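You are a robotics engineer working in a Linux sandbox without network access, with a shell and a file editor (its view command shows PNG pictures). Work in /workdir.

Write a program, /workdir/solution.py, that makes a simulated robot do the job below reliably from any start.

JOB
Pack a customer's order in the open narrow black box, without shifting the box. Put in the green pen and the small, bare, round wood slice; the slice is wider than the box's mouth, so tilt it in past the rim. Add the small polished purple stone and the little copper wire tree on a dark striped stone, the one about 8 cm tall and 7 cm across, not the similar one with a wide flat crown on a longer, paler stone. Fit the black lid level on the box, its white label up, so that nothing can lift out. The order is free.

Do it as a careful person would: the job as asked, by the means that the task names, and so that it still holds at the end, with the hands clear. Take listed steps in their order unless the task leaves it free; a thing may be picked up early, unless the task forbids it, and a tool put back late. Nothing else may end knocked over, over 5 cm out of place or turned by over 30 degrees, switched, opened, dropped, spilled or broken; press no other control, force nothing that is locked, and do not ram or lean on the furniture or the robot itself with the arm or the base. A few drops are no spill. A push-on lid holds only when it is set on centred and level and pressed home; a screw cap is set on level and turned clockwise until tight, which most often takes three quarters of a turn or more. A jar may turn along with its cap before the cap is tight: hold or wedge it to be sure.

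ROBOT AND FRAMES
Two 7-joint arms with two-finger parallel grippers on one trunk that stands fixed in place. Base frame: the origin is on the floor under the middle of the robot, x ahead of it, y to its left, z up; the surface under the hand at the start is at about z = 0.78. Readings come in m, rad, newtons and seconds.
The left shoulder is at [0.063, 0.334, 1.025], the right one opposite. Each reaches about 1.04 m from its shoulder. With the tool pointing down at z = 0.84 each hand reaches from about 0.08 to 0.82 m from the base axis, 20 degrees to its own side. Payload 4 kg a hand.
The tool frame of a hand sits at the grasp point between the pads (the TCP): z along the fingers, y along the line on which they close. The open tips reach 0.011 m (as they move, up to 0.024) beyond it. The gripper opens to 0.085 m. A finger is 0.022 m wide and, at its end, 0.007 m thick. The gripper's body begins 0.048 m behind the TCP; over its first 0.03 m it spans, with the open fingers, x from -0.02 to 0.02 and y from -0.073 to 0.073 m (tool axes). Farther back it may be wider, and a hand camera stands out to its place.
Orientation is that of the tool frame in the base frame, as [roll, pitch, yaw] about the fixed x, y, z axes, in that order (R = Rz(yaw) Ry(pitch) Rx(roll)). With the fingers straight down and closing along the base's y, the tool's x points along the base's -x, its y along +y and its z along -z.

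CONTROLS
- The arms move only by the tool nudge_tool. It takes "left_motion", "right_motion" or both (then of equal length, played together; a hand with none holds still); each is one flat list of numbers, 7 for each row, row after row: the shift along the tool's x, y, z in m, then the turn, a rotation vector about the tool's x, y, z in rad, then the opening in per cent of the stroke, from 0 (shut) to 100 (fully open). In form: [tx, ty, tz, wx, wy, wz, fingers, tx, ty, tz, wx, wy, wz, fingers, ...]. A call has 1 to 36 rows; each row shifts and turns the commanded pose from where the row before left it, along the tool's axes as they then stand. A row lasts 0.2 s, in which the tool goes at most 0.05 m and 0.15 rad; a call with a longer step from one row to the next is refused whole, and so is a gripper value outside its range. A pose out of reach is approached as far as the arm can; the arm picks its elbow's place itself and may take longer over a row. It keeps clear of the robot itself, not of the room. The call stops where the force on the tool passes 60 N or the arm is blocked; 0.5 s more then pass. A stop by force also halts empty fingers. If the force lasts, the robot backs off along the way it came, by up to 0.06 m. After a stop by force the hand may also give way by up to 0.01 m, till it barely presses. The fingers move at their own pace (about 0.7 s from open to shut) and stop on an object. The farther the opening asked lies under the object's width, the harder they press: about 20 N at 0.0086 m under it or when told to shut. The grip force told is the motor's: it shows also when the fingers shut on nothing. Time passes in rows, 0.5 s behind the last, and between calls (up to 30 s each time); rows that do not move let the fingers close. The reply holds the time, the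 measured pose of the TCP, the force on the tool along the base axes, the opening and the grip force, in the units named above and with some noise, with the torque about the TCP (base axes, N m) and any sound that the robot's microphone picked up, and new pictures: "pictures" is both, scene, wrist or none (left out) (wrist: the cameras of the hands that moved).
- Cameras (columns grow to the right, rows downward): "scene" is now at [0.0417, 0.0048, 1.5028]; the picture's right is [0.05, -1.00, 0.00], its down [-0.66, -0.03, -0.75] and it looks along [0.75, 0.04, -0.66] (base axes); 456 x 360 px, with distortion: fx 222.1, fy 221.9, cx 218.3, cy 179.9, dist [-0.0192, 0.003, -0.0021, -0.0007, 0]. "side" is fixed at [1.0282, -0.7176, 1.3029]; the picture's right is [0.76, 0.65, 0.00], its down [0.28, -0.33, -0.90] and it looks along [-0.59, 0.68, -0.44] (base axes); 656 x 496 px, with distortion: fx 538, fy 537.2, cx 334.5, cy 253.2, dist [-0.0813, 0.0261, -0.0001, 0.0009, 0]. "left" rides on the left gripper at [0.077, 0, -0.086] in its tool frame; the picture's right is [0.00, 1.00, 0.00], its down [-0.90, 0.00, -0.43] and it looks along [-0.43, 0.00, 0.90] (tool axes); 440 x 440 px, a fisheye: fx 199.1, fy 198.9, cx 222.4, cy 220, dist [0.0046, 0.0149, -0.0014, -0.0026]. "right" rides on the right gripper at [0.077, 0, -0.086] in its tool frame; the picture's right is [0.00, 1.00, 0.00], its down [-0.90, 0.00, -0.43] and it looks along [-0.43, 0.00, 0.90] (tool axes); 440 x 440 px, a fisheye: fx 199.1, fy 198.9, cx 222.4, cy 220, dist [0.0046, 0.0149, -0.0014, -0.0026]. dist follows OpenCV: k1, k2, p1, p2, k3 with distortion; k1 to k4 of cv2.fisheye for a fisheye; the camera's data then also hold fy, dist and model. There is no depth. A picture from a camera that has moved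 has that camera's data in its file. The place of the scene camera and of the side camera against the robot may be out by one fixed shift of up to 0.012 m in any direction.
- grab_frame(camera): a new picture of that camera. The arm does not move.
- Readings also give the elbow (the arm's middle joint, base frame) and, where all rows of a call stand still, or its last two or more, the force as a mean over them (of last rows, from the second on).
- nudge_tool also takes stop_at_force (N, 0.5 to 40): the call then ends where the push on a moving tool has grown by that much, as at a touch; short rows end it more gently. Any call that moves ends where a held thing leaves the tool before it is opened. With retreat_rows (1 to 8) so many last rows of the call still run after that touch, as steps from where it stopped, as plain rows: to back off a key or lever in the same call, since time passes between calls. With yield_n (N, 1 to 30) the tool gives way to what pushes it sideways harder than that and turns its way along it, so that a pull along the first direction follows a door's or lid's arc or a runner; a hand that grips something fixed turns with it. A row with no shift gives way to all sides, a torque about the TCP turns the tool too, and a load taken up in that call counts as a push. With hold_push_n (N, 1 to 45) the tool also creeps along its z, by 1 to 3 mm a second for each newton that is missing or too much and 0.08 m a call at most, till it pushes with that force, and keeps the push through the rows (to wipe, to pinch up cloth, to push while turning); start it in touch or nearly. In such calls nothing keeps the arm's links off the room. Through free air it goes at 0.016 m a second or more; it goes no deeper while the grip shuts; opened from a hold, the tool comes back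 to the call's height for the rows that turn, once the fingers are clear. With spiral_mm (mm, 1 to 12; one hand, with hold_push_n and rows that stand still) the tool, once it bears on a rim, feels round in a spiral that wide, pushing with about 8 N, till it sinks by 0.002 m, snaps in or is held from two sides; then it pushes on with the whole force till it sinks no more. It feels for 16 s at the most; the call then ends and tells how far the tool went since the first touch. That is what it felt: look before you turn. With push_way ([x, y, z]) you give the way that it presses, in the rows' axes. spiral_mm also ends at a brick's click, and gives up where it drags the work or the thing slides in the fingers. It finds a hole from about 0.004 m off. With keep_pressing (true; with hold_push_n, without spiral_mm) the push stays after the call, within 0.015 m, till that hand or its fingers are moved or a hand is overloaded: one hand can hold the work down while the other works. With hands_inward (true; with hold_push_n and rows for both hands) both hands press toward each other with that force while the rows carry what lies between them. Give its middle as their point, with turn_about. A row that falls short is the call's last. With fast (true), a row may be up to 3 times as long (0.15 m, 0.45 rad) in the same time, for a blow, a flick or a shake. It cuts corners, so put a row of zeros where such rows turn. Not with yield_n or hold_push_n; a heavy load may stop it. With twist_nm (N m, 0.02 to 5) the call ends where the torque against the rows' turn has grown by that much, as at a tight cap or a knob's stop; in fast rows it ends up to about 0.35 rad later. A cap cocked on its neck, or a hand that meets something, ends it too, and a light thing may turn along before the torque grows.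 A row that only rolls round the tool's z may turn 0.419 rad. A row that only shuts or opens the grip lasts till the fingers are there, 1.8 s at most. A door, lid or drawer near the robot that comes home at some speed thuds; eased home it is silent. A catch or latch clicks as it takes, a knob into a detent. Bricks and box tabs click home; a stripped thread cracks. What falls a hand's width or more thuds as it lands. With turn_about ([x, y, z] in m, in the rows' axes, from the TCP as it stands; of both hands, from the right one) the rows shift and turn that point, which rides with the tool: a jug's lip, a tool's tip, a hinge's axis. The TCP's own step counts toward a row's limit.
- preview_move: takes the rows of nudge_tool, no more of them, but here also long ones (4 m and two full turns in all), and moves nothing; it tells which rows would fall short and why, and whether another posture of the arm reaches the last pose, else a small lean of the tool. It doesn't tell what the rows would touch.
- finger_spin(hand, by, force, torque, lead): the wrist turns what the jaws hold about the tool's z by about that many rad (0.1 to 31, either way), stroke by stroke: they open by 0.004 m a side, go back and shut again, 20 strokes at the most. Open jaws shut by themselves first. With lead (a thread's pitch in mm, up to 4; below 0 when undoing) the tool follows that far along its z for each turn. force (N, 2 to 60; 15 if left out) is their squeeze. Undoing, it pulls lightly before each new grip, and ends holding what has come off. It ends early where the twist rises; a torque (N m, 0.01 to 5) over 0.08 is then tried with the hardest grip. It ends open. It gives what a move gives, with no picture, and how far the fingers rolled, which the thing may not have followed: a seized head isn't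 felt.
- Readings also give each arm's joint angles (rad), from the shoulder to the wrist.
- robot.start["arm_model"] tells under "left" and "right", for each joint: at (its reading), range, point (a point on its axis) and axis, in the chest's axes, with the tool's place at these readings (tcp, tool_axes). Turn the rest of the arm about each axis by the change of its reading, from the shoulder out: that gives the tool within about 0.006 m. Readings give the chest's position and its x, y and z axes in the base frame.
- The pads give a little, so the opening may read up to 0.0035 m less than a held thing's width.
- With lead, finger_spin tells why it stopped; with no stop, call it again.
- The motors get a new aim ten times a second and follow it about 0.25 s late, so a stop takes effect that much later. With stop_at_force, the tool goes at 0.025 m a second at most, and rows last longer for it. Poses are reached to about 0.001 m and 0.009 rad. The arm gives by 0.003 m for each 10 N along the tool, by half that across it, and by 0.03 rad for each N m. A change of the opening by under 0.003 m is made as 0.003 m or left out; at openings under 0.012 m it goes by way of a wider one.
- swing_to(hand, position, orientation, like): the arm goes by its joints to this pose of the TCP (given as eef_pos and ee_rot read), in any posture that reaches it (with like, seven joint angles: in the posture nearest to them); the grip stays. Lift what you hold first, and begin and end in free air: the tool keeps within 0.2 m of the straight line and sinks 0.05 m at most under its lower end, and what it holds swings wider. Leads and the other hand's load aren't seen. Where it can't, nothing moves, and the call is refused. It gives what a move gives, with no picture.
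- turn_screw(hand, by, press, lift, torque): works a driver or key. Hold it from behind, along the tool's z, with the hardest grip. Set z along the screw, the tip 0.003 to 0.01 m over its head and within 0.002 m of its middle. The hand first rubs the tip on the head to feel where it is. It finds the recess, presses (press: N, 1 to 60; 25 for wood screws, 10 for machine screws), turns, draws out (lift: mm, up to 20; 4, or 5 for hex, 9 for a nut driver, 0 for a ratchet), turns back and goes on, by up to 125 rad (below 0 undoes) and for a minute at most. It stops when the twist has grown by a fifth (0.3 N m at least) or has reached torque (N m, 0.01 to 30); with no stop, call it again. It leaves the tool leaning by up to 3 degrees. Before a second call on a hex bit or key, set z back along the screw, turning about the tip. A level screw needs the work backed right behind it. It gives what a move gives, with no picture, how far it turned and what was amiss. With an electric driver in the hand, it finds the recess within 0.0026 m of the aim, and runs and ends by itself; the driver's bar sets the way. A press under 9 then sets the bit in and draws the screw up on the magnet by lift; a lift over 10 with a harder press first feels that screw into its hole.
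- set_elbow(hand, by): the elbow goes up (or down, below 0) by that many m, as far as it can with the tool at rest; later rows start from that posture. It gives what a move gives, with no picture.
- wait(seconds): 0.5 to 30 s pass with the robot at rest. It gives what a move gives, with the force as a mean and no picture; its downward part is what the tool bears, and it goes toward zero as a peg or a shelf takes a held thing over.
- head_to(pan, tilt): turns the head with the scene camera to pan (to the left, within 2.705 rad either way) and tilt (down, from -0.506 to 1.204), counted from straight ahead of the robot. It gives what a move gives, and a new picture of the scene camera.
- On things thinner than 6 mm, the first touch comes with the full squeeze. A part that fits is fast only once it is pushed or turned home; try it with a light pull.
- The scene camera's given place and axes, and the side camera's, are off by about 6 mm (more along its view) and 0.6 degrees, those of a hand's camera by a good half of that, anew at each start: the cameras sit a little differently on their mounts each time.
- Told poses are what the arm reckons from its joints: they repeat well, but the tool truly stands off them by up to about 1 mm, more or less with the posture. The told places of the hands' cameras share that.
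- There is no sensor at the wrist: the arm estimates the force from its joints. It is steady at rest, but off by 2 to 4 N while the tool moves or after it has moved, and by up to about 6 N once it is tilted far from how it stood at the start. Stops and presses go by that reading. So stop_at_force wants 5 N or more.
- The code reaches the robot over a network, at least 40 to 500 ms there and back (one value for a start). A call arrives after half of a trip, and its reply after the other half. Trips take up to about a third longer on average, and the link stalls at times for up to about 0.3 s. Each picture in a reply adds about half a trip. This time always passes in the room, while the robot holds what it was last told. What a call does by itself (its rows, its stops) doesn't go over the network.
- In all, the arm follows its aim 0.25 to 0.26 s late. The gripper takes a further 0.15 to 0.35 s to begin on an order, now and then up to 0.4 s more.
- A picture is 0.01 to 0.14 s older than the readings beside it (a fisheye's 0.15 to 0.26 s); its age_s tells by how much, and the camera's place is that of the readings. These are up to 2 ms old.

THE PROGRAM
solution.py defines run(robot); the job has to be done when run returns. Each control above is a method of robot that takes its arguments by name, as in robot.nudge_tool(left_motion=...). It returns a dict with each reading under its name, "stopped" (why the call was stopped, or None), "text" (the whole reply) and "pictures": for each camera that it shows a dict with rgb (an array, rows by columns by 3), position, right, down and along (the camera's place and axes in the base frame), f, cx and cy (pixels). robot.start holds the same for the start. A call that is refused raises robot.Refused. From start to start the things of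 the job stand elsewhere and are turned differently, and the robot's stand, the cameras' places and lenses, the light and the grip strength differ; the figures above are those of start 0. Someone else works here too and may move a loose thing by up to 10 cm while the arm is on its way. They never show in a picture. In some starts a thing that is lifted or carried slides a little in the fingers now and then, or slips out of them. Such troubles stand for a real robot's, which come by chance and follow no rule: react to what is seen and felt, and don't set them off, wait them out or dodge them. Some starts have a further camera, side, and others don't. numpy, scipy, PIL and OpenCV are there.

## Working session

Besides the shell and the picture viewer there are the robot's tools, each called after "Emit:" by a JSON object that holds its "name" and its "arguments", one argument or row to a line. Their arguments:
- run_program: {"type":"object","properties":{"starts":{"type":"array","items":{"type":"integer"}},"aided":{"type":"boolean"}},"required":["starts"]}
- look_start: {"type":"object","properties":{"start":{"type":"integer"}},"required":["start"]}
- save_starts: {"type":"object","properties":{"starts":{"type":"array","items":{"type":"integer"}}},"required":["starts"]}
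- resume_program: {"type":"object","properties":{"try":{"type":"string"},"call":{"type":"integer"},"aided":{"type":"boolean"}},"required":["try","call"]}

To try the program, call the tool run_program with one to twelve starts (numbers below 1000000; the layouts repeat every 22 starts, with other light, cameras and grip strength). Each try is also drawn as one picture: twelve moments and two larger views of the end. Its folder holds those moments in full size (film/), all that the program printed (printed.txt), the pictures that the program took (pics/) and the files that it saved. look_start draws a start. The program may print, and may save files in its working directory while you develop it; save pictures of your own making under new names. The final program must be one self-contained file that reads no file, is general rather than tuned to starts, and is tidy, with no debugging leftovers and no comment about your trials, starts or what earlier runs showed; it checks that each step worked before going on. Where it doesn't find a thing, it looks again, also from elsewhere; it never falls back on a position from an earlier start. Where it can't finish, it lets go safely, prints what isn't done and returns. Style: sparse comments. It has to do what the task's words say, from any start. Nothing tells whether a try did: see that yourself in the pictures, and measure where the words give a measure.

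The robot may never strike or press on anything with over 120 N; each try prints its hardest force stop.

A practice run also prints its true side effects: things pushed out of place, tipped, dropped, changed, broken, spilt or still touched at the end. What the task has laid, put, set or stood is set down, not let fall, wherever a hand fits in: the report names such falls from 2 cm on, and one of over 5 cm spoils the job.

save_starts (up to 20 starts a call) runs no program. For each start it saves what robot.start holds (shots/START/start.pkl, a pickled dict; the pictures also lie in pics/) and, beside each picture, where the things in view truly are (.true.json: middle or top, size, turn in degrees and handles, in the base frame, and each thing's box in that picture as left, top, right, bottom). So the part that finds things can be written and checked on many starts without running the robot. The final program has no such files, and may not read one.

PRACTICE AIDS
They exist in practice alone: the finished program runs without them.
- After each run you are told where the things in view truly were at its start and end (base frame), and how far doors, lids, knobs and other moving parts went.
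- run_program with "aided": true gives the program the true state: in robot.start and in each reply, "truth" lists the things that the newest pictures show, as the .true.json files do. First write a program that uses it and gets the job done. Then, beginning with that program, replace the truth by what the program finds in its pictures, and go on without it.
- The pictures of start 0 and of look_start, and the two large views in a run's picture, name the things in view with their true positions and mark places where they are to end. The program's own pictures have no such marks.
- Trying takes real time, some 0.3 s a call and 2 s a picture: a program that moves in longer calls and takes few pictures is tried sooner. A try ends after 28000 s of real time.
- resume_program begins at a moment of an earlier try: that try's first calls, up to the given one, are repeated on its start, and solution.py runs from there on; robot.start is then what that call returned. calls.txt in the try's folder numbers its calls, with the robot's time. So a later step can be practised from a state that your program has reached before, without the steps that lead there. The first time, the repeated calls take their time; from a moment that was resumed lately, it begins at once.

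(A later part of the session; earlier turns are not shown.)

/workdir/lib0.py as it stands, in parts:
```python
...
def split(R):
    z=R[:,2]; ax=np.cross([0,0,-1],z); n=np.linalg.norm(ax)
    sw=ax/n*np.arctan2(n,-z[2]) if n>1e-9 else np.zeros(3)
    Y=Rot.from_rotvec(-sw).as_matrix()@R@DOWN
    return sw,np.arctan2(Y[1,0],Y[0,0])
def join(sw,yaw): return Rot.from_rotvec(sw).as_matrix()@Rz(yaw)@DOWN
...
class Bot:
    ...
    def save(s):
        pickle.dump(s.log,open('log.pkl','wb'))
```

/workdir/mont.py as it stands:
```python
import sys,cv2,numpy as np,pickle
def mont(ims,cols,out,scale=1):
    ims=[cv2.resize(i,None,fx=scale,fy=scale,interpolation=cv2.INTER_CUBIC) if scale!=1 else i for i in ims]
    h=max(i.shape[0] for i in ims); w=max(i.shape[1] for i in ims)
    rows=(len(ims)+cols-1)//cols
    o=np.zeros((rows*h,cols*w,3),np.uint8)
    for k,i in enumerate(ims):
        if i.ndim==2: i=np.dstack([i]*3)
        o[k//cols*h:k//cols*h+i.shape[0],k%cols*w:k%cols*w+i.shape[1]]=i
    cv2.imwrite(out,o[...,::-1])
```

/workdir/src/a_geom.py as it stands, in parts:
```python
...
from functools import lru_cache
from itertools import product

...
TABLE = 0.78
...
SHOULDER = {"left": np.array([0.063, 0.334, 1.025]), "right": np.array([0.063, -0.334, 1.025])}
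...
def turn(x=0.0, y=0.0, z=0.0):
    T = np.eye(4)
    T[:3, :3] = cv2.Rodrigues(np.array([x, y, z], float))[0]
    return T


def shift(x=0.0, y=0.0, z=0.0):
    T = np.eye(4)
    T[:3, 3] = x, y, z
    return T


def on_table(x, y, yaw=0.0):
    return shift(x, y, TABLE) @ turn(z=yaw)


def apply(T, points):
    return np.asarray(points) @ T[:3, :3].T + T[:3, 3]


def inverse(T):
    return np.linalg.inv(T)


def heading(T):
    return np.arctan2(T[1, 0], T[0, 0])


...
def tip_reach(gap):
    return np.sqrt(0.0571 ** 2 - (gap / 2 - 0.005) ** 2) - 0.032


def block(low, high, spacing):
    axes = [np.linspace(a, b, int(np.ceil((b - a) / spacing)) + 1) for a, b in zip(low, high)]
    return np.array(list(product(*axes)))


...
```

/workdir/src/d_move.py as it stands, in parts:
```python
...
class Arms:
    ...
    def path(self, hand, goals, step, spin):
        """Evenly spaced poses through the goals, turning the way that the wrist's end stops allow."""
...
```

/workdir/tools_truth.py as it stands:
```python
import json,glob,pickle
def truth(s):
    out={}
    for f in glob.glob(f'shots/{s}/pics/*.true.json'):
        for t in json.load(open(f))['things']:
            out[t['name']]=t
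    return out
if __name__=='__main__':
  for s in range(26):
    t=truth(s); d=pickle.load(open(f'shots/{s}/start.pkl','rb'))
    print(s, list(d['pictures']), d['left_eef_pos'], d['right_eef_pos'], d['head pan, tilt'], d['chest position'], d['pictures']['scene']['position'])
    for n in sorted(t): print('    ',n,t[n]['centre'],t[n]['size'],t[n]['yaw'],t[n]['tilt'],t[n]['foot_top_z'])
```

View /workdir/v/a.png

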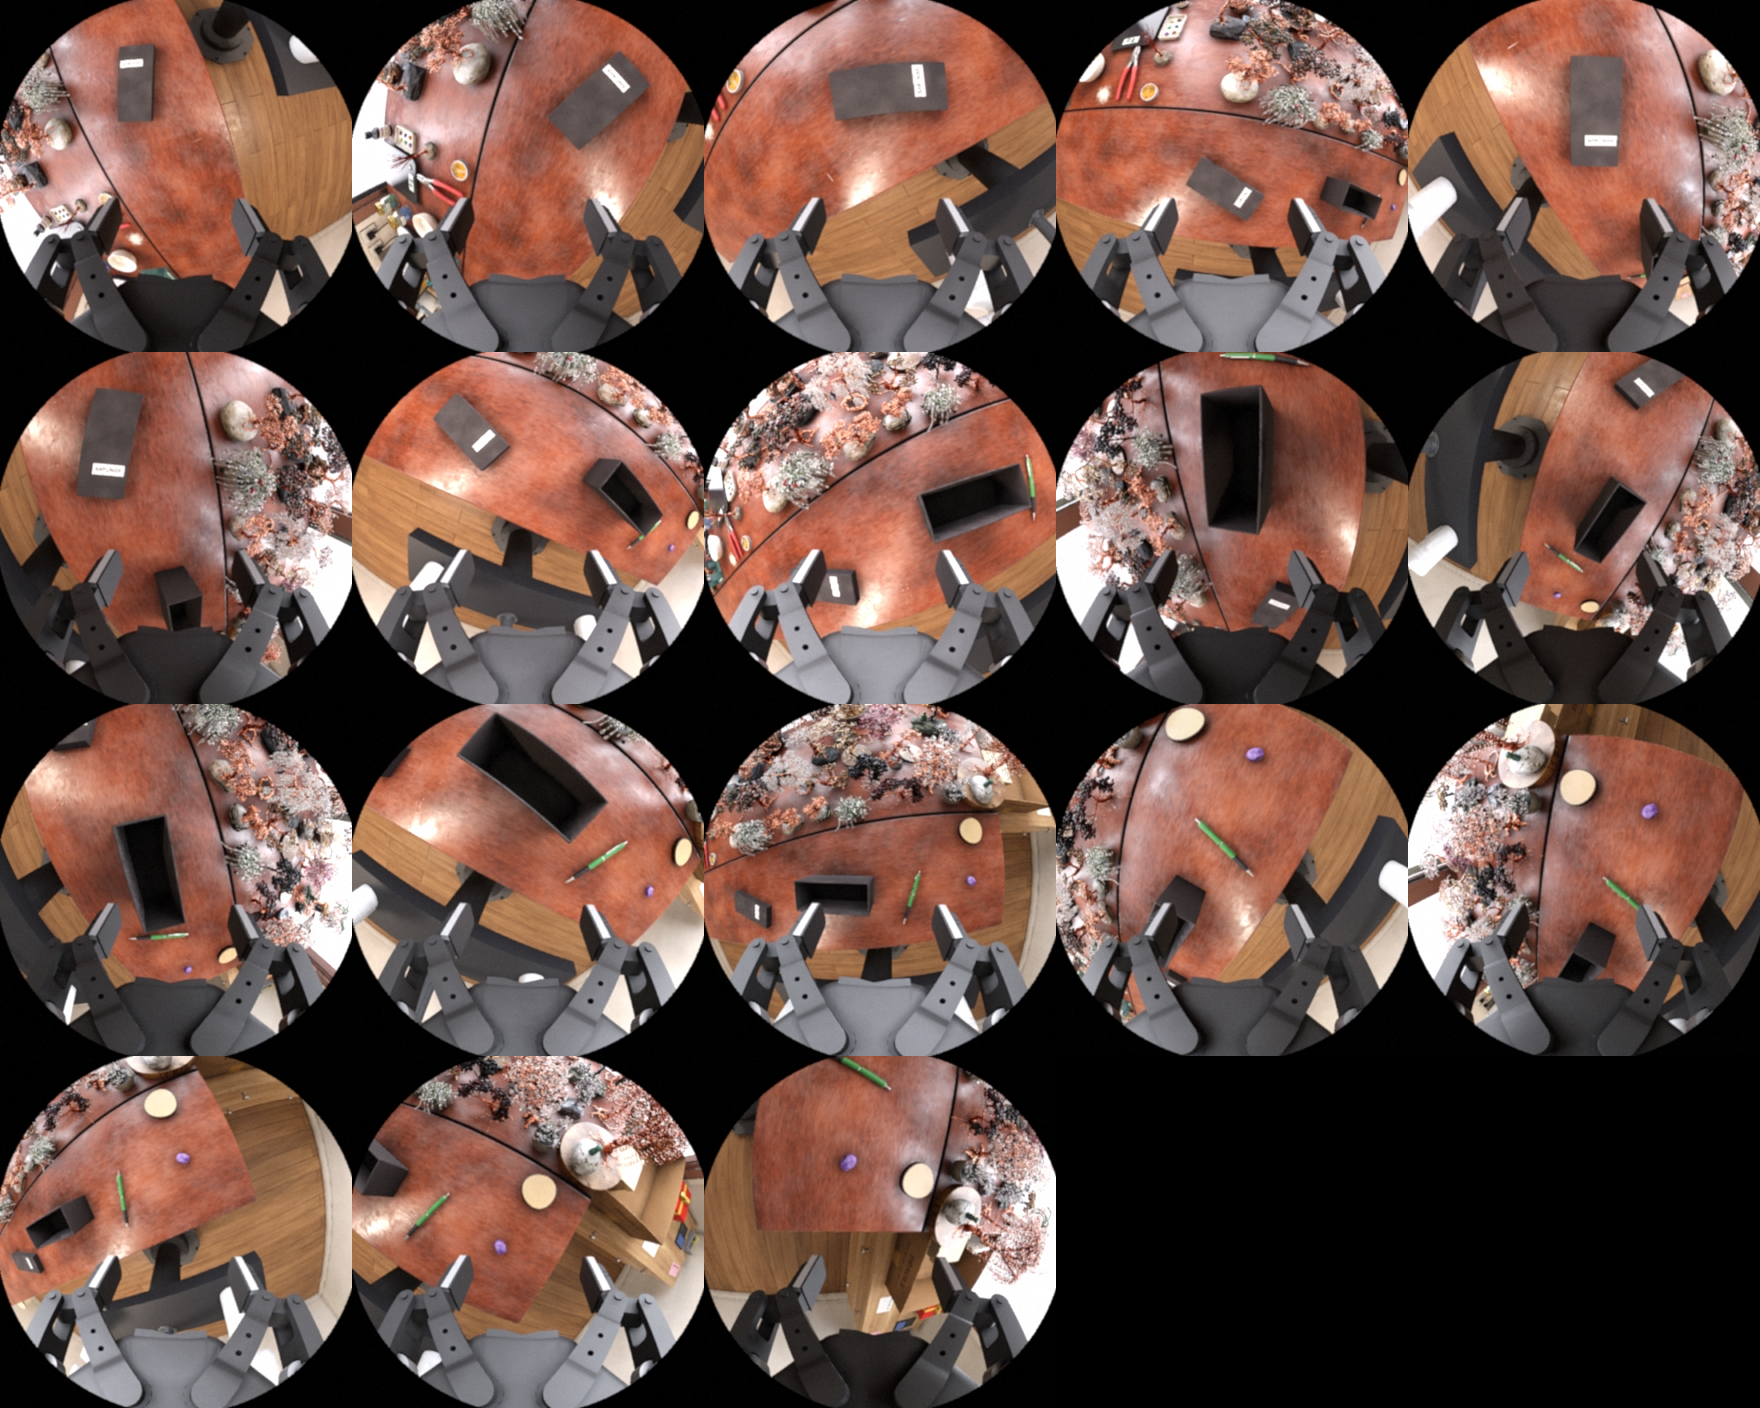

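Emit:
{"name": "run_program", "arguments": {
  "starts": [1,2,3,4,5,7,8,9,10,11],
  "aided": true
}}

```text
start 1: the program ran to its end; ended at 32 s after 27 calls; force stops 0; side effects: none; picture: runs/014_start1/film.png
truly, at the start (base frame, m): pen middle [0.502, -0.057, 0.785], turned 137.0 degrees; black packing box middle [0.492, 0.283, 0.828], turned -17.0 degrees; small wood slice middle [0.63, -0.13, 0.787], turned 175.0 degrees; little copper tree middle [0.665, 0.058, 0.82], turned 1.0 degrees; tumbled amethyst middle [0.45, -0.321, 0.787], turned -99.0 degrees; black packing box lid middle [0.5, 0.111, 0.794], turned -78.0 degrees; trailing bead plant middle [0.753, 0.253, 0.837], turned -90.0 degrees; flat copper tree middle [0.758, 0.139, 0.821], turned -90.0 degrees; lacy copper tree middle [0.801, 0.361, 0.846], turned -90.0 degrees
truly, at the end (base frame, m): pen middle [0.502, -0.057, 0.785], turned 137.0 degrees; black packing box middle [0.492, 0.283, 0.828], turned -17.0 degrees; small wood slice middle [0.63, -0.13, 0.787], turned 175.0 degrees; little copper tree middle [0.665, 0.058, 0.82], turned 1.0 degrees; tumbled amethyst middle [0.45, -0.321, 0.787], turned -99.0 degrees; black packing box lid middle [0.5, 0.111, 0.794], turned -78.0 degrees; jade carving middle [0.77, -0.358, 0.854], turned -90.0 degrees; small bead plant middle [0.742, -0.035, 0.815], turned -90.0 degrees; white pitted pebble middle [0.768, -0.359, 0.822], turned -90.0 degrees; flat copper tree middle [0.758, 0.139, 0.821], turned -90.0 degrees; coiled wire willow middle [0.797, -0.379, 0.903], turned -90.0 degrees; bead lavender pot middle [0.757, -0.277, 0.833], turned -90.0 degrees; garnet chip tree middle [0.762, -0.141, 0.821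], turned -90.0 degrees; black chip tree middle [0.826, -0.087, 0.838], turned -90.0 degrees; bronze bead tree middle [0.848, 0.013, 0.82], turned -90.0 degrees; trailing bead plant middle [0.753, 0.253, 0.837], turned -90.0 degrees

start 2: the program ran to its end; ended at 22 s after 27 calls; force stops 0; side effects: none; picture: runs/014_start2/film.png
truly, at the start (base frame, m): pen middle [0.434, -0.027, 0.785], turned 31.0 degrees; black packing box middle [0.55, 0.05, 0.828], turned 0.0 degrees; small wood slice middle [0.639, -0.023, 0.787], turned -75.0 degrees; little copper tree middle [0.666, 0.094, 0.82], turned -141.0 degrees; tumbled amethyst middle [0.454, -0.404, 0.787], turned -37.0 degrees; black packing box lid middle [0.458, 0.254, 0.794], turned 9.0 degrees; trailing bead plant middle [0.753, 0.253, 0.837], turned -90.0 degrees
truly, at the end (base frame, m): pen middle [0.434, -0.027, 0.785], turned 31.0 degrees; black packing box middle [0.55, 0.05, 0.828], turned 0.0 degrees; small wood slice middle [0.639, -0.023, 0.787], turned -75.0 degrees; little copper tree middle [0.666, 0.094, 0.82], turned -141.0 degrees; tumbled amethyst middle [0.454, -0.404, 0.787], turned -37.0 degrees; black packing box lid middle [0.458, 0.254, 0.794], turned 9.0 degrees; jade carving middle [0.77, -0.358, 0.854], turned -90.0 degrees; small bead plant middle [0.742, -0.036, 0.815], turned -90.0 degrees; white pitted pebble middle [0.768, -0.359, 0.822], turned -90.0 degrees; flat copper tree middle [0.758, 0.139, 0.821], turned -90.0 degrees; coiled wire willow middle [0.797, -0.379, 0.903], turned -90.0 degrees; bead lavender pot middle [0.757, -0.277, 0.833], turned -90.0 degrees; garnet chip tree middle [0.762, -0.141, 0.821], turned -90.0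 degrees; black chip tree middle [0.826, -0.087, 0.838], turned -90.0 degrees; bronze bead tree middle [0.848, 0.013, 0.82], turned -90.0 degrees; trailing bead plant middle [0.753, 0.253, 0.837], turned -90.0 degrees

start 3: the program ran to its end; ended at 33 s after 27 calls; force stops 0; side effects: none; picture: runs/014_start3/film.png
truly, at the start (base frame, m): pen middle [0.515, -0.043, 0.785], turned -60.0 degrees; black packing box middle [0.576, 0.098, 0.828], turned -100.0 degrees; small wood slice middle [0.51, -0.216, 0.787], turned -12.0 degrees; little copper tree middle [0.811, 0.096, 0.82], turned -90.0 degrees; tumbled amethyst middle [0.602, -0.047, 0.787], turned 119.0 degrees; black packing box lid middle [0.575, 0.358, 0.794], turned 32.0 degrees
truly, at the end (base frame, m): pen middle [0.515, -0.043, 0.785], turned -60.0 degrees; black packing box middle [0.576, 0.098, 0.828], turned -100.0 degrees; small wood slice middle [0.51, -0.216, 0.787], turned -12.0 degrees; little copper tree middle [0.811, 0.096, 0.82], turned -90.0 degrees; tumbled amethyst middle [0.602, -0.047, 0.787], turned 119.0 degrees; black packing box lid middle [0.575, 0.358, 0.794], turned 32.0 degrees; small bead plant middle [0.792, 0.014, 0.815], turned -90.0 degrees; jade carving middle [0.82, -0.308, 0.854], turned -90.0 degrees; white pitted pebble middle [0.818, -0.309, 0.822], turned -90.0 degrees; garnet chip tree middle [0.812, -0.091, 0.821], turned -90.0 degrees; flat copper tree middle [0.808, 0.189, 0.821], turned -90.0 degrees; coiled wire willow middle [0.847, -0.329, 0.903], turned -90.0 degrees; black chip tree middle [0.876, -0.037, 0.838], turned -90.0 degrees; bead lavender pot middle [0.807, -0.227, 0.833], turned -90.0 degrees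; bronze bead tree middle [0.898, 0.063, 0.82], turned -90.0 degrees; amber chip tree middle [0.844, -0.169, 0.862], turned -90.0 degrees

start 4: the program ran to its end; ended at 25 s after 27 calls; force stops 0; side effects: none; picture: runs/014_start4/film.png
truly, at the start (base frame, m): pen middle [0.537, -0.123, 0.785], turned -94.0 degrees; black packing box middle [0.428, 0.058, 0.828], turned -7.0 degrees; small wood slice middle [0.632, -0.1, 0.787], turned -70.0 degrees; little copper tree middle [0.554, 0.038, 0.82], turned -102.0 degrees; tumbled amethyst middle [0.533, -0.262, 0.787], turned 50.0 degrees; black packing box lid middle [0.58, 0.227, 0.794], turned 136.0 degrees
truly, at the end (base frame, m): pen middle [0.537, -0.123, 0.785], turned -94.0 degrees; black packing box middle [0.428, 0.058, 0.828], turned -7.0 degrees; small wood slice middle [0.632, -0.1, 0.787], turned -70.0 degrees; little copper tree middle [0.554, 0.038, 0.82], turned -102.0 degrees; tumbled amethyst middle [0.533, -0.262, 0.787], turned 50.0 degrees; black packing box lid middle [0.58, 0.227, 0.794], turned 136.0 degrees; small bead plant middle [0.742, 0.014, 0.815], turned -90.0 degrees; jade carving middle [0.77, -0.308, 0.854], turned -90.0 degrees; white pitted pebble middle [0.768, -0.309, 0.822], turned -90.0 degrees; garnet chip tree middle [0.762, -0.091, 0.821], turned -90.0 degrees; flat copper tree middle [0.758, 0.189, 0.821], turned -90.0 degrees; coiled wire willow middle [0.797, -0.329, 0.903], turned -90.0 degrees; black chip tree middle [0.826, -0.037, 0.838], turned -90.0 degrees; bead lavender pot middle [0.757, -0.227, 0.833], turned -90.0 degrees; bronze bead tree middle [0.848, 0.063, 0.82], turned -90.0 degrees; amber chip tree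 middle [0.794, -0.169, 0.862], turned -90.0 degrees

start 5: the program ran to its end; ended at 32 s after 27 calls; force stops 0; side effects: none; picture: runs/014_start5/film.png
truly, at the start (base frame, m): pen middle [0.606, -0.251, 0.785], turned 108.0 degrees; black packing box middle [0.633, 0.026, 0.828], turned -147.0 degrees; small wood slice middle [0.474, 0.018, 0.787], turned 138.0 degrees; little copper tree middle [0.811, 0.096, 0.82], turned -90.0 degrees; tumbled amethyst middle [0.668, -0.203, 0.787], turned 72.0 degrees; black packing box lid middle [0.585, 0.255, 0.794], turned 80.0 degrees
truly, at the end (base frame, m): pen middle [0.606, -0.251, 0.785], turned 108.0 degrees; black packing box middle [0.633, 0.026, 0.828], turned -147.0 degrees; small wood slice middle [0.474, 0.018, 0.787], turned 138.0 degrees; little copper tree middle [0.811, 0.096, 0.82], turned -90.0 degrees; tumbled amethyst middle [0.668, -0.203, 0.787], turned 72.0 degrees; black packing box lid middle [0.585, 0.255, 0.794], turned 80.0 degrees; small bead plant middle [0.792, 0.014, 0.815], turned -90.0 degrees; jade carving middle [0.82, -0.308, 0.854], turned -90.0 degrees; white pitted pebble middle [0.818, -0.309, 0.822], turned -90.0 degrees; garnet chip tree middle [0.812, -0.091, 0.821], turned -90.0 degrees; flat copper tree middle [0.808, 0.189, 0.821], turned -90.0 degrees; coiled wire willow middle [0.847, -0.329, 0.903], turned -90.0 degrees; black chip tree middle [0.876, -0.037, 0.838], turned -90.0 degrees; bead lavender pot middle [0.807, -0.227, 0.833], turned -90.0 degrees; bronze bead tree middle [0.898, 0.063, 0.82], turned -90.0 degrees; amber chip tree middle [0.844, -0.169, 0.862], turned -90.0 degrees

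start 7: the program ran to its end; ended at 27 s after 27 calls; force stops 0; side effects: none; picture: runs/014_start7/film.png
truly, at the start (base frame, m): pen middle [0.499, 0.093, 0.785], turned -36.0 degrees; black packing box middle [0.625, -0.027, 0.828], turned 6.0 degrees; small wood slice middle [0.424, -0.241, 0.787], turned 102.0 degrees; little copper tree middle [0.761, 0.046, 0.82], turned -90.0 degrees; tumbled amethyst middle [0.547, -0.026, 0.787], turned 81.0 degrees; black packing box lid middle [0.597, 0.283, 0.794], turned -153.0 degrees; trailing bead plant middle [0.753, 0.253, 0.837], turned -90.0 degrees
truly, at the end (base frame, m): pen middle [0.499, 0.093, 0.785], turned -36.0 degrees; black packing box middle [0.625, -0.027, 0.828], turned 6.0 degrees; small wood slice middle [0.424, -0.241, 0.787], turned 102.0 degrees; little copper tree middle [0.761, 0.046, 0.82], turned -90.0 degrees; tumbled amethyst middle [0.547, -0.026, 0.787], turned 81.0 degrees; black packing box lid middle [0.597, 0.283, 0.794], turned -153.0 degrees; jade carving middle [0.77, -0.358, 0.854], turned -90.0 degrees; small bead plant middle [0.742, -0.036, 0.815], turned -90.0 degrees; white pitted pebble middle [0.768, -0.359, 0.822], turned -90.0 degrees; flat copper tree middle [0.758, 0.139, 0.821], turned -90.0 degrees; coiled wire willow middle [0.797, -0.379, 0.903], turned -90.0 degrees; bead lavender pot middle [0.757, -0.277, 0.833], turned -90.0 degrees; garnet chip tree middle [0.762, -0.141, 0.821], turned -90.0 degrees; black chip tree middle [0.826, -0.087, 0.838], turned -90.0 degrees; bronze bead tree middle [0.848, 0.013, 0.82], turned -90.0 degrees; trailing bead plant middle [0.753, 0.253, 0.837], turned -90.0 degrees

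start 8: the program ran to its end; ended at 23 s after 27 calls; force stops 0; side effects: none; picture: runs/014_start8/film.png
truly, at the start (base frame, m): pen middle [0.619, -0.201, 0.785], turned 10.0 degrees; black packing box middle [0.432, 0.096, 0.828], turned -6.0 degrees; small wood slice middle [0.558, -0.05, 0.787], turned 26.0 degrees; little copper tree middle [0.761, 0.096, 0.82], turned -90.0 degrees; tumbled amethyst middle [0.442, -0.042, 0.787], turned 78.0 degrees; black packing box lid middle [0.455, 0.378, 0.794], turned 84.0 degrees
truly, at the end (base frame, m): pen middle [0.619, -0.201, 0.785], turned 10.0 degrees; black packing box middle [0.432, 0.096, 0.828], turned -6.0 degrees; small wood slice middle [0.558, -0.05, 0.787], turned 26.0 degrees; little copper tree middle [0.761, 0.096, 0.82], turned -90.0 degrees; tumbled amethyst middle [0.442, -0.042, 0.787], turned 78.0 degrees; black packing box lid middle [0.455, 0.378, 0.794], turned 84.0 degrees; small bead plant middle [0.742, 0.014, 0.815], turned -90.0 degrees; jade carving middle [0.77, -0.308, 0.854], turned -90.0 degrees; white pitted pebble middle [0.768, -0.309, 0.822], turned -90.0 degrees; garnet chip tree middle [0.762, -0.091, 0.821], turned -90.0 degrees; flat copper tree middle [0.758, 0.189, 0.821], turned -90.0 degrees; coiled wire willow middle [0.797, -0.329, 0.903], turned -90.0 degrees; black chip tree middle [0.826, -0.037, 0.838], turned -90.0 degrees; bead lavender pot middle [0.757, -0.227, 0.833], turned -90.0 degrees; bronze bead tree middle [0.848, 0.063, 0.82], turned -90.0 degrees; amber chip tree middle [0.794, -0.169, 0.862], turned -90.0 degrees

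start 9: the program ran to its end; ended at 37 s after 27 calls; force stops 0; side effects: none; picture: runs/014_start9/film.png
truly, at the start (base frame, m): pen middle [0.5, -0.108, 0.785], turned 49.0 degrees; black packing box middle [0.425, 0.083, 0.828], turned 22.0 degrees; small wood slice middle [0.588, -0.238, 0.787], turned 170.0 degrees; little copper tree middle [0.602, 0.028, 0.82], turned 119.0 degrees; tumbled amethyst middle [0.481, -0.334, 0.787], turned -42.0 degrees; black packing box lid middle [0.559, 0.438, 0.794], turned -104.0 degrees
truly, at the end (base frame, m): pen middle [0.5, -0.108, 0.785], turned 49.0 degrees; black packing box middle [0.425, 0.083, 0.828], turned 22.0 degrees; small wood slice middle [0.588, -0.238, 0.787], turned 170.0 degrees; little copper tree middle [0.602, 0.028, 0.82], turned 119.0 degrees; tumbled amethyst middle [0.481, -0.334, 0.787], turned -42.0 degrees; black packing box lid middle [0.559, 0.438, 0.794], turned -104.0 degrees; jade carving middle [0.77, -0.358, 0.854], turned -90.0 degrees; small bead plant middle [0.742, -0.036, 0.815], turned -90.0 degrees; white pitted pebble middle [0.768, -0.359, 0.822], turned -90.0 degrees; flat copper tree middle [0.758, 0.139, 0.821], turned -90.0 degrees; coiled wire willow middle [0.797, -0.379, 0.903], turned -90.0 degrees; bead lavender pot middle [0.757, -0.277, 0.833], turned -90.0 degrees; garnet chip tree middle [0.762, -0.141, 0.821], turned -90.0 degrees; black chip tree middle [0.826, -0.087, 0.838], turned -90.0 degrees; bronze bead tree middle [0.848, 0.013, 0.82], turned -90.0 degrees; trailing bead plant middle [0.753, 0.253, 0.837], turned -90.0 degrees

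start 10: the program ran to its end; ended at 27 s after 27 calls; force stops 0; side effects: none; picture: runs/014_start10/film.png
truly, at the start (base frame, m): pen middle [0.566, -0.295, 0.785], turned 42.0 degrees; black packing box middle [0.627, 0.096, 0.828], turned -2.0 degrees; small wood slice middle [0.597, -0.138, 0.787], turned -24.0 degrees; little copper tree middle [0.761, 0.046, 0.82], turned -90.0 degrees; tumbled amethyst middle [0.454, -0.291, 0.787], turned -129.0 degrees; black packing box lid middle [0.479, 0.366, 0.794], turned -53.0 degrees
truly, at the end (base frame, m): pen middle [0.566, -0.295, 0.785], turned 42.0 degrees; black packing box middle [0.627, 0.096, 0.828], turned -2.0 degrees; small wood slice middle [0.597, -0.138, 0.787], turned -24.0 degrees; little copper tree middle [0.761, 0.046, 0.82], turned -90.0 degrees; tumbled amethyst middle [0.454, -0.291, 0.787], turned -129.0 degrees; black packing box lid middle [0.479, 0.366, 0.794], turned -53.0 degrees; jade carving middle [0.77, -0.358, 0.854], turned -90.0 degrees; small bead plant middle [0.742, -0.036, 0.815], turned -90.0 degrees; white pitted pebble middle [0.768, -0.359, 0.822], turned -90.0 degrees; flat copper tree middle [0.758, 0.139, 0.821], turned -90.0 degrees; coiled wire willow middle [0.797, -0.379, 0.903], turned -90.0 degrees; bead lavender pot middle [0.757, -0.277, 0.833], turned -90.0 degrees; garnet chip tree middle [0.762, -0.141, 0.821], turned -90.0 degrees; black chip tree middle [0.826, -0.087, 0.838], turned -90.0 degrees; bronze bead tree middle [0.848, 0.013, 0.82], turned -90.0 degrees; trailing bead plant middle [0.753, 0.253, 0.837], turned -90.0 degrees

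start 11: the program ran to its end; ended at 32 s after 27 calls; force stops 0; side effects: none; picture: runs/014_start11/film.png
truly, at the start (base frame, m): pen middle [0.617, -0.209, 0.785], turned 48.0 degrees; black packing box middle [0.627, 0.054, 0.828], turned 164.0 degrees; small wood slice middle [0.59, -0.331, 0.787], turned -17.0 degrees; little copper tree middle [0.761, 0.096, 0.82], turned -90.0 degrees; tumbled amethyst middle [0.667, -0.327, 0.787], turned 7.0 degrees; black packing box lid middle [0.55, 0.384, 0.794], turned -6.0 degrees
truly, at the end (base frame, m): pen middle [0.617, -0.209, 0.785], turned 48.0 degrees; black packing box middle [0.627, 0.054, 0.828], turned 164.0 degrees; small wood slice middle [0.59, -0.331, 0.787], turned -17.0 degrees; little copper tree middle [0.761, 0.096, 0.82], turned -90.0 degrees; tumbled amethyst middle [0.667, -0.327, 0.787], turned 7.0 degrees; black packing box lid middle [0.55, 0.384, 0.794], turned -6.0 degrees; small bead plant middle [0.742, 0.014, 0.815], turned -90.0 degrees; jade carving middle [0.77, -0.308, 0.854], turned -90.0 degrees; white pitted pebble middle [0.768, -0.309, 0.822], turned -90.0 degrees; garnet chip tree middle [0.762, -0.091, 0.821], turned -90.0 degrees; flat copper tree middle [0.758, 0.189, 0.821], turned -90.0 degrees; coiled wire willow middle [0.797, -0.329, 0.903], turned -90.0 degrees; black chip tree middle [0.826, -0.037, 0.838], turned -90.0 degrees; bead lavender pot middle [0.757, -0.227, 0.833], turned -90.0 degrees; bronze bead tree middle [0.848, 0.063, 0.82], turned -90.0 degrees; amber chip tree middle [0.794, -0.169, 0.862], turned -90.0 degrees
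```

```bash
cd /workdir && cat > src/b1_view.py <<'EOF'


# ---------------------------------------------------------------- pictures

def blur(image, sigma):
    return cv2.GaussianBlur(image, (0, 0), sigma)


def plane(xs, ys, z):
    x, y = np.meshgrid(xs, ys, indexing="ij")
    return np.stack([x, y, np.full_like(x, z)], -1).astype(np.float32)


class View:
    """A picture from a hand camera. mount holds that camera's shift and turn from its told place."""

    def __init__(self, hand, picture, tool, gap, mount):
        self.hand, self.picture, self.tool, self.gap, self.mount = hand, picture, tool, gap, mount
        self.focal = np.array([picture["f"], picture["fy"]])
        self.centre = np.array([picture["cx"], picture["cy"]])
        self.told = shift(*picture["position"])
        self.told[:3, :3] = Rotation.from_matrix(np.transpose([picture[k] for k in ("right", "down", "along")])).as_matrix()
        self.rgb = picture["rgb"].astype(np.float32)
        self.maps = {}

    @property
    def pose(self):
        return self.told @ shift(*self.mount[:3]) @ turn(*self.mount[3:])

    def bend(self, angle):
        k, a2 = self.picture["dist"], angle * angle
        return 1 + a2 * (float(k[0]) + a2 * (float(k[1]) + a2 * (float(k[2]) + a2 * float(k[3]))))

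    def project(self, points):
        points = np.asarray(points)
        seen = apply(inverse(self.pose).astype(points.dtype), points)
        off_axis = np.hypot(seen[..., 0], seen[..., 1]) + 1e-9
        angle = np.minimum(np.arctan2(off_axis, seen[..., 2]), 1.5)
        return seen[..., :2] * (angle * self.bend(angle) / off_axis)[..., None] * self.focal + self.centre

    def rays(self, pixels):
        flat = (np.asarray(pixels) - self.centre) / self.focal
        radius = np.linalg.norm(flat, axis=-1, keepdims=True) + 1e-9
        angle = radius
        for _ in range(4):
            angle = radius / self.bend(angle)
        return np.concatenate([flat * np.sin(angle) / radius, np.cos(angle)], -1) @ self.pose[:3, :3].T

    def at_height(self, pixels, z):
        rays, eye = self.rays(pixels), self.pose[:3, 3]
        return eye + rays * (z - eye[2]) / np.minimum(rays[..., 2:], -1e-3)

    def map(self, make):
        if make not in self.maps:
            self.maps[make] = make(self).astype(np.float32)
        return self.maps[make]

    def read(self, make, pixels):
        pixels = np.asarray(pixels, np.float32)
        flat = pixels.reshape(-1, 2)
        padded = np.vstack([flat, np.zeros((-len(flat) % 512, 2), np.float32)]).reshape(-1, 512, 2)
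        image = self.map(make)
        values = cv2.remap(image, padded, None, cv2.INTER_LINEAR).reshape(-1, *image.shape[2:])
        return values[:len(flat)].reshape(pixels.shape[:-1] + image.shape[2:])

    def sample(self, make, points):
        """A map's values where the points show, and whether they do."""
        pixels = self.project(points)
        return self.read(make, pixels), self.read(open_view, pixels) > 0.99


def open_view(view):
    """Where the picture shows more than the hand itself."""
    mask = np.zeros(view.rgb.shape[:2], np.uint8)
    cv2.circle(mask, tuple(view.centre.astype(int)), int(1.1 * view.focal[0]), 1, -1)
    mask[[0, -1]] = mask[:, [0, -1]] = 0
    y, z = view.gap / 2, tip_reach(view.gap)
    for side in (-1, 1):
        parts = [block((-0.012, y, z - 0.04), (0.012, y + 0.013, z), 0.01),
                 np.vstack([block((-0.021, y - 0.004, z - 0.05), (0.021, y + 0.034, z - 0.036), 0.01),
                            block((-0.021, 0.004, -0.1), (0.021, 0.07, -0.09), 0.01)]),
                 block((-0.04, 0, -0.13), (0.04, 0.04, -0.066), 0.01)]
        for part in parts:
            pixels = view.project(apply(view.tool, part * (1, side, 1)))
            cv2.fillConvexPoly(mask, cv2.convexHull(np.int32(pixels.round())), 0)
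    return cv2.erode(mask, np.ones((3, 3)))


def colour(view):
    return view.rgb


def grain(view):
    brightness = np.log(view.rgb.sum(2) + 30)
    return np.tanh(12 * (blur(brightness, 0.7) - blur(brightness, 5)))


def table_matches(views, reach):
    """Pixel pairs at which two views show the same spot of the table's grain."""
    pitch, size = 0.001, 44
    xs, ys = np.arange(0.3, 0.8, pitch), np.arange(-0.55, 0.7, pitch)
    table = plane(xs, ys, TABLE)
    flats = []
    for view in views:
        values, shown = view.sample(grain, table)
        near = np.linalg.norm(table - view.pose[:3, 3], axis=-1) < 1.5 * (view.pose[2, 3] - TABLE)
        flats.append((values, shown & near))
    found = {}
    for i, j in product(range(reach, len(xs) - size - reach, 30), range(reach, len(ys) - size - reach, 30)):
        wide = np.s_[i - reach:i + size + reach, j - reach:j + size + reach]
        showing = [k for k, (_, shown) in enumerate(flats) if shown[wide].all()]
        for a, b in combinations(showing, 2):
            fit = cv2.matchTemplate(flats[b][0][wide], flats[a][0][i:i + size, j:j + size], cv2.TM_CCOEFF_NORMED)
            p, q = np.unravel_index(fit.argmax(), fit.shape)
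            if fit[p, q] < 0.55 or not (0 < p < 2 * reach and 0 < q < 2 * reach):
                continue
            slope = np.array([fit[p + 1, q] - fit[p - 1, q], fit[p, q + 1] - fit[p, q - 1]]) / 2
            curve = 2 * fit[p, q] - np.array([fit[p + 1, q] + fit[p - 1, q], fit[p, q + 1] + fit[p, q - 1]])
            if curve.min() > 0.02:
                spot = table[i + size // 2, j + size // 2].astype(float)
                found.setdefault((a, b), []).append((spot, spot + pitch * np.append((p - reach, q - reach) + slope / curve, 0)))
    return [(views[a], views[b], views[a].project(np.array(s)[:, 0]), views[b].project(np.array(s)[:, 1]))
            for (a, b), s in found.items()]


def calibrate(views, mounts):
    """Finds how each hand camera sits on its mount: all views must agree on the table top."""
    def disagreement(values):
        for mount, part in zip(mounts.values(), values.reshape(-1, 6)):
            mount[:] = part
        gaps = [(a.at_height(p, TABLE) - b.at_height(q, TABLE))[:, :2].ravel() for a, b, p, q in matches]
        return np.concatenate(gaps + [0.1 * values]) / 0.001

    values = np.zeros(6 * len(mounts))
    for reach, scales in ((16, (3.0, 1.0)), (4, (0.4,))):
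        matches = table_matches(views, reach)
        for scale in scales:
            values = least_squares(disagreement, values, loss="cauchy", f_scale=scale, x_scale=0.001, max_nfev=15).x
    for view in views:
        view.maps.pop(open_view)
    return disagreement(values)
EOF
sed -i 's/from itertools import product/from itertools import combinations, product/' src/a_geom.py
cat > dev.py <<'EOF'
import pickle,glob,time,os,sys
from mont import mont
for f in ['a_geom','b1_view','b2_find','b3_tree','c_plan']:
    if os.path.exists(f'src/{f}.py'): exec(compile(open(f'src/{f}.py').read(),f'src/{f}.py','exec'))
from tools_truth import truth
NAMES={'black packing box':'box','black packing box lid':'lid','pen':'pen','tumbled amethyst':'stone','small wood slice':'slice','little copper tree':'tree'}
SURVEYS={int(p.split('start')[1][:-8]):p for p in glob.glob('runs/01[34]_start*/log.pkl')}
def true_poses(s):
    return {NAMES[n]:on_table(*t['centre'][:2],np.radians(t['yaw']+(90 if 'box' in n else 0))) for n,t in truth(s%22).items() if n in NAMES}
def survey(s,cal=True):
    S=pickle.load(open(SURVEYS[s],'rb')); m={h:np.zeros(6) for h in SHOULDER}
    if cal and os.path.exists(f'cal/{s}.npy'):
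        c=np.load(f'cal/{s}.npy'); m['left'][:]=c[0]; m['right'][:]=c[1]
    return [View(d['cam'],d,d['tool'],d['gap'],m[d['cam']]) for d in S],m
def err(T,U,period=2*np.pi):
    d=(inverse(U)@T); a=(heading(d)+period/2)%period-period/2
    return np.round([d[0,3]*1000,d[1,3]*1000,np.degrees(a)],1)
EOF
mkdir -p cal; cat > t9.py <<'EOF'
from dev import *
for s in sorted(SURVEYS):
    V,m=survey(s,False); t=time.time(); r=calibrate(V,m); np.save(f'cal/{s}.npy',[m['left'],m['right']])
    print(s,len(r)//2,np.median(abs(r)).round(2),np.round(m['left']*1000,1),np.round(m['right']*1000,1),'%.1fs'%(time.time()-t))
ims=[]
for v in V[:4]:
    im=v.picture['rgb'].copy(); c=cv2.findContours(v.map(open_view).astype(np.uint8),cv2.RETR_LIST,cv2.CHAIN_APPROX_NONE)[0]; cv2.drawContours(im,c,-1,(0,255,0),1); ims.append(im)
S=pickle.load(open('runs/010_start9/log.pkl','rb'))
for d in S:
    if d['tag'] in('held pen','held slice','over tree','over lid'):
        v=View(d['cam'],d,d['poses'][d['cam']],d['gaps'][d['cam']],np.load('cal/9.npy')[int(d['cam']=='right')])
        im=v.picture['rgb'].copy(); c=cv2.findContours(v.map(open_view).astype(np.uint8),cv2.RETR_LIST,cv2.CHAIN_APPROX_NONE)[0]; cv2.drawContours(im,c,-1,(0,255,0),1); ims.append(im)
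mont(ims,4,'v/a.png')
EOF
python3 t9.py
```

```text
0 2804 0.39 [ 2.   3.4  5.7  0.  -5.7 -2.7] [ 3.4  1.1  2.4 -4.6 -3.8 -5.9] 11.4s
1 3711 0.34 [-1.  -2.5 -3.9 -0.5  3.5  0.3] [ 0.8  1.5  4.  -6.6  5.9  6.7] 11.6s
2 3612 0.57 [ 3.4 -1.5  4.1  0.8  0.2 -1.3] [ 2.6  3.2 -0.3 -0.2  1.  -5.3] 12.2s
3 3419 0.4 [-2.5 -1.5  1.6  1.1 -0.7 -8. ] [-0.4  1.7 -2.   2.2  3.5 -4.1] 10.9s
4 3041 0.4 [ 1.4 -0.1  5.4 -2.7  4.6  0.8] [ 1.4  1.5  0.1 -0.1 -5.4  4.7] 11.4s
5 2811 0.4 [ 2.  -0.6 -6.2  2.5  1.6 -4. ] [ 1.3  2.8  0.5 -2.1 -2.9  1.2] 11.4s
6 3838 0.35 [ 0.5 -1.1 -3.4 -2.4  0.4  0.5] [ 4.   1.2  4.  -1.3  6.6 -1.2] 11.6s
7 3890 0.5 [ 0.3  0.   4.  -3.7 -4.6 10.8] [ 5.  -3.4 -2.6 -1.9  8.2 -1.3] 13.3s
8 4493 0.56 [ 1.4 -2.  -5.  -6.1  0.3 -1.9] [ 0.9 -0.9 -3.7 -6.1  0.5  6.3] 12.8s
9 3826 0.44 [-0.6 -3.7 -1.3 -2.3 -4.6  0.7] [  1.7  -0.7 -10.7  -2.3   5.2   1.2] 13.6s
10 3490 0.47 [ 2.9  2.4 -4.   3.8 -5.5  0.4] [ 0.3 -0.9  1.3  2.2  1.9 -0.6] 11.5s
11 3936 0.43 [ 1.5  3.3  0.4 -0.7  1.4 -1. ] [ 0.5 -1.2 -2.1  3.  -1.5 -0.8] 12.7s
```

View /workdir/v/a.png

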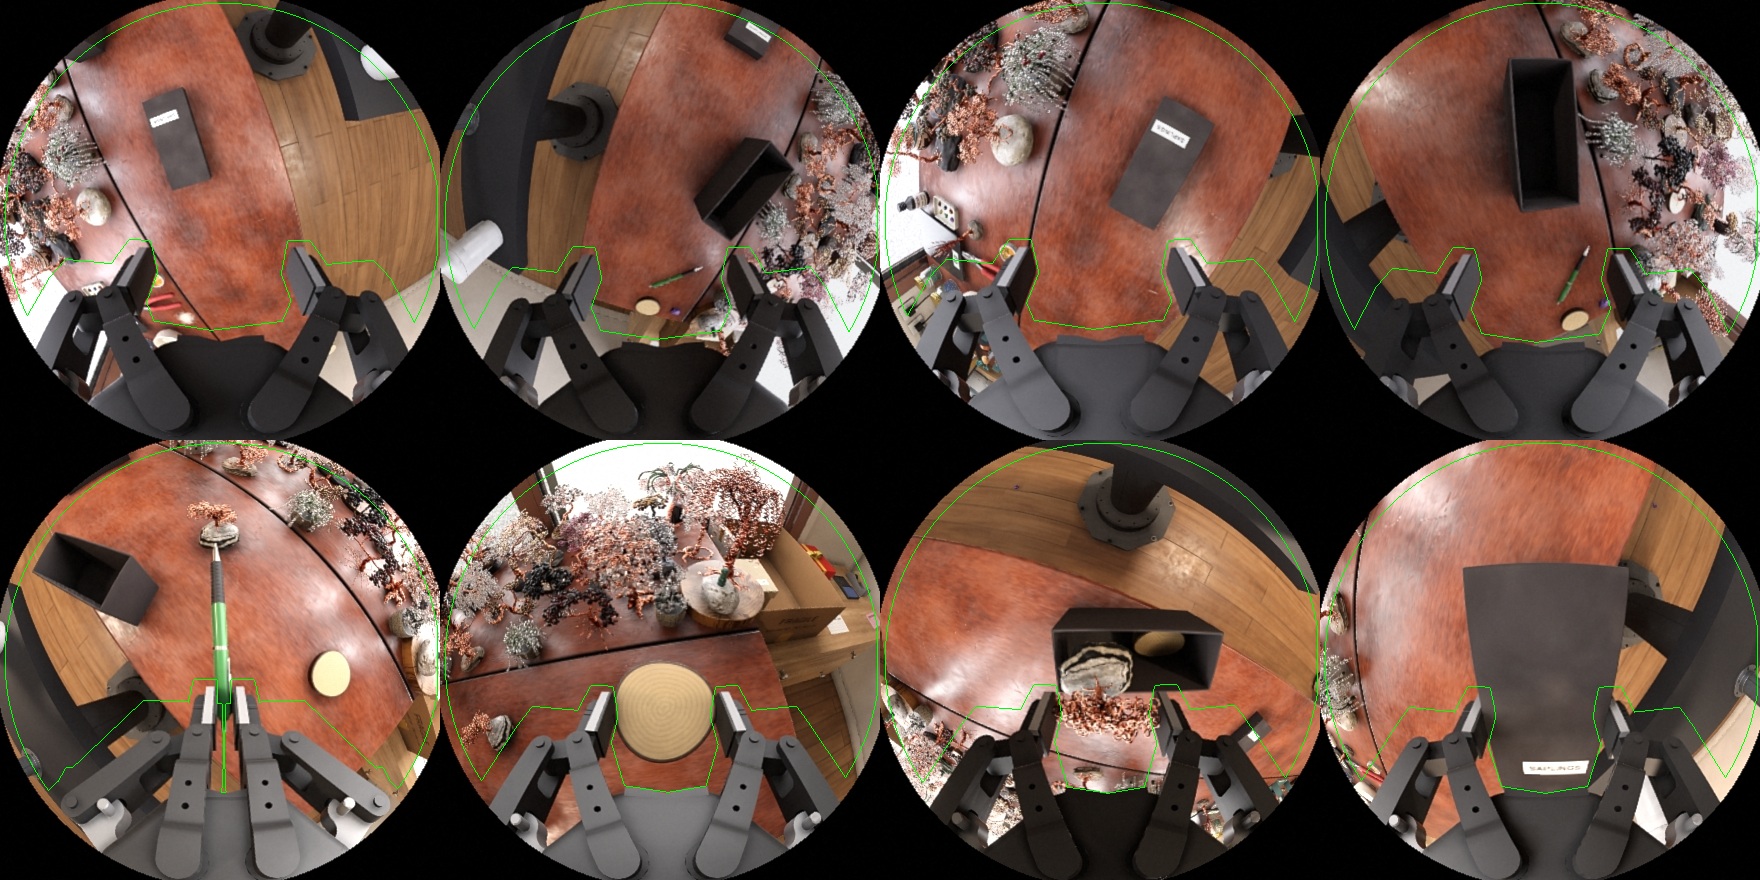

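```bash
cd /workdir && cat > t10.py <<'EOF'
from dev import *
import warnings; warnings.simplefilter('ignore')
xs,ys=np.arange(0.95,0.25,-0.002),np.arange(0.7,-0.6,-0.002); ims=[]
for s in (0,2,4,7,8,10):
    V,m=survey(s); P=plane(xs,ys,TABLE); A=[]
    for v in V:
        c,ok=v.sample(colour,P); ok&=np.linalg.norm(P-v.pose[:3,3],axis=-1)<1.8*(v.pose[2,3]-TABLE); c[~ok]=np.nan; A.append(c)
    ims.append(np.nan_to_num(np.nanmedian(A,0)).astype(np.uint8))
mont(ims,2,'v/a.png',1.2)
for s in sorted(SURVEYS):
    V,m=survey(s); T=true_poses(s); out=[]
    for n,p in (('pen',(0.02,0,0.007)),('pen',(-0.02,0,0.007)),('stone',(0,0,0.01)),('slice',(0,0,0.014)),('lid',(0,0,0.028)),('box',(0,0,0.097)),('slice',(0.0,0.05,0))):
        C=[]
        for v in V:
            X=apply(T[n],[p]); c,ok=v.sample(colour,X)
            if ok[0] and np.linalg.norm(X-v.pose[:3,3])<0.4: C.append(c[0])
        out.append('%s'%np.median(C,0).round().astype(int))
    print(s,' '.join(out))
EOF
python3 t10.py
```

```text
0 [ 95 127  91] [108 172 108] [158 125 196] [254 235 208] [101  89  88] [14 11 11] [181 152 150]
1 [76 88 66] [104 151  95] [154 111 170] [230 199 152] [82 72 67] [6 5 4] [134  87  72]
2 [59 69 54] [ 87 144  83] [136 101 160] [234 216 177] [88 79 78] [9 8 6] [146  99  90]
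3 [ 90 119  88] [ 87 141  95] [153 126 189] [224 209 167] [103  89  86] [31 25 24] [150  86  66]
4 [72 90 64] [ 93 132  85] [147 114 169] [234 205 161] [86 76 73] [23 20 19] [151  96  85]
5 [ 97 121  98] [111 171 114] [149 119 181] [240 211 166] [88 81 82] [15 13 12] [147  81  61]
6 [ 92 133  89] [ 92 145  92] [128  97 156] [230 207 179] [92 84 80] [29 24 23] [147 101  87]
7 [67 80 57] [105 163  98] [100  69 106] [226 196 153] [89 79 75] [12  9  8] [62 56 53]
8 [50 64 45] [ 59 102  57] [ 85  61 107] [178 150 108] [47 42 41] [8 6 7] [110  59  43]
9 [79 86 70] [110 166 101] [154 121 177] [219 187 144] [95 81 75] [23 18 19] [139  82  63]
10 [80 99 78] [105 163 102] [157 116 184] [239 208 159] [89 81 78] [11  9  8] [154  87  64]
11 [ 96 121  95] [ 99 145 101] [123  97 152] [226 202 166] [97 86 87] [11  8  8] [143  82  63]
```

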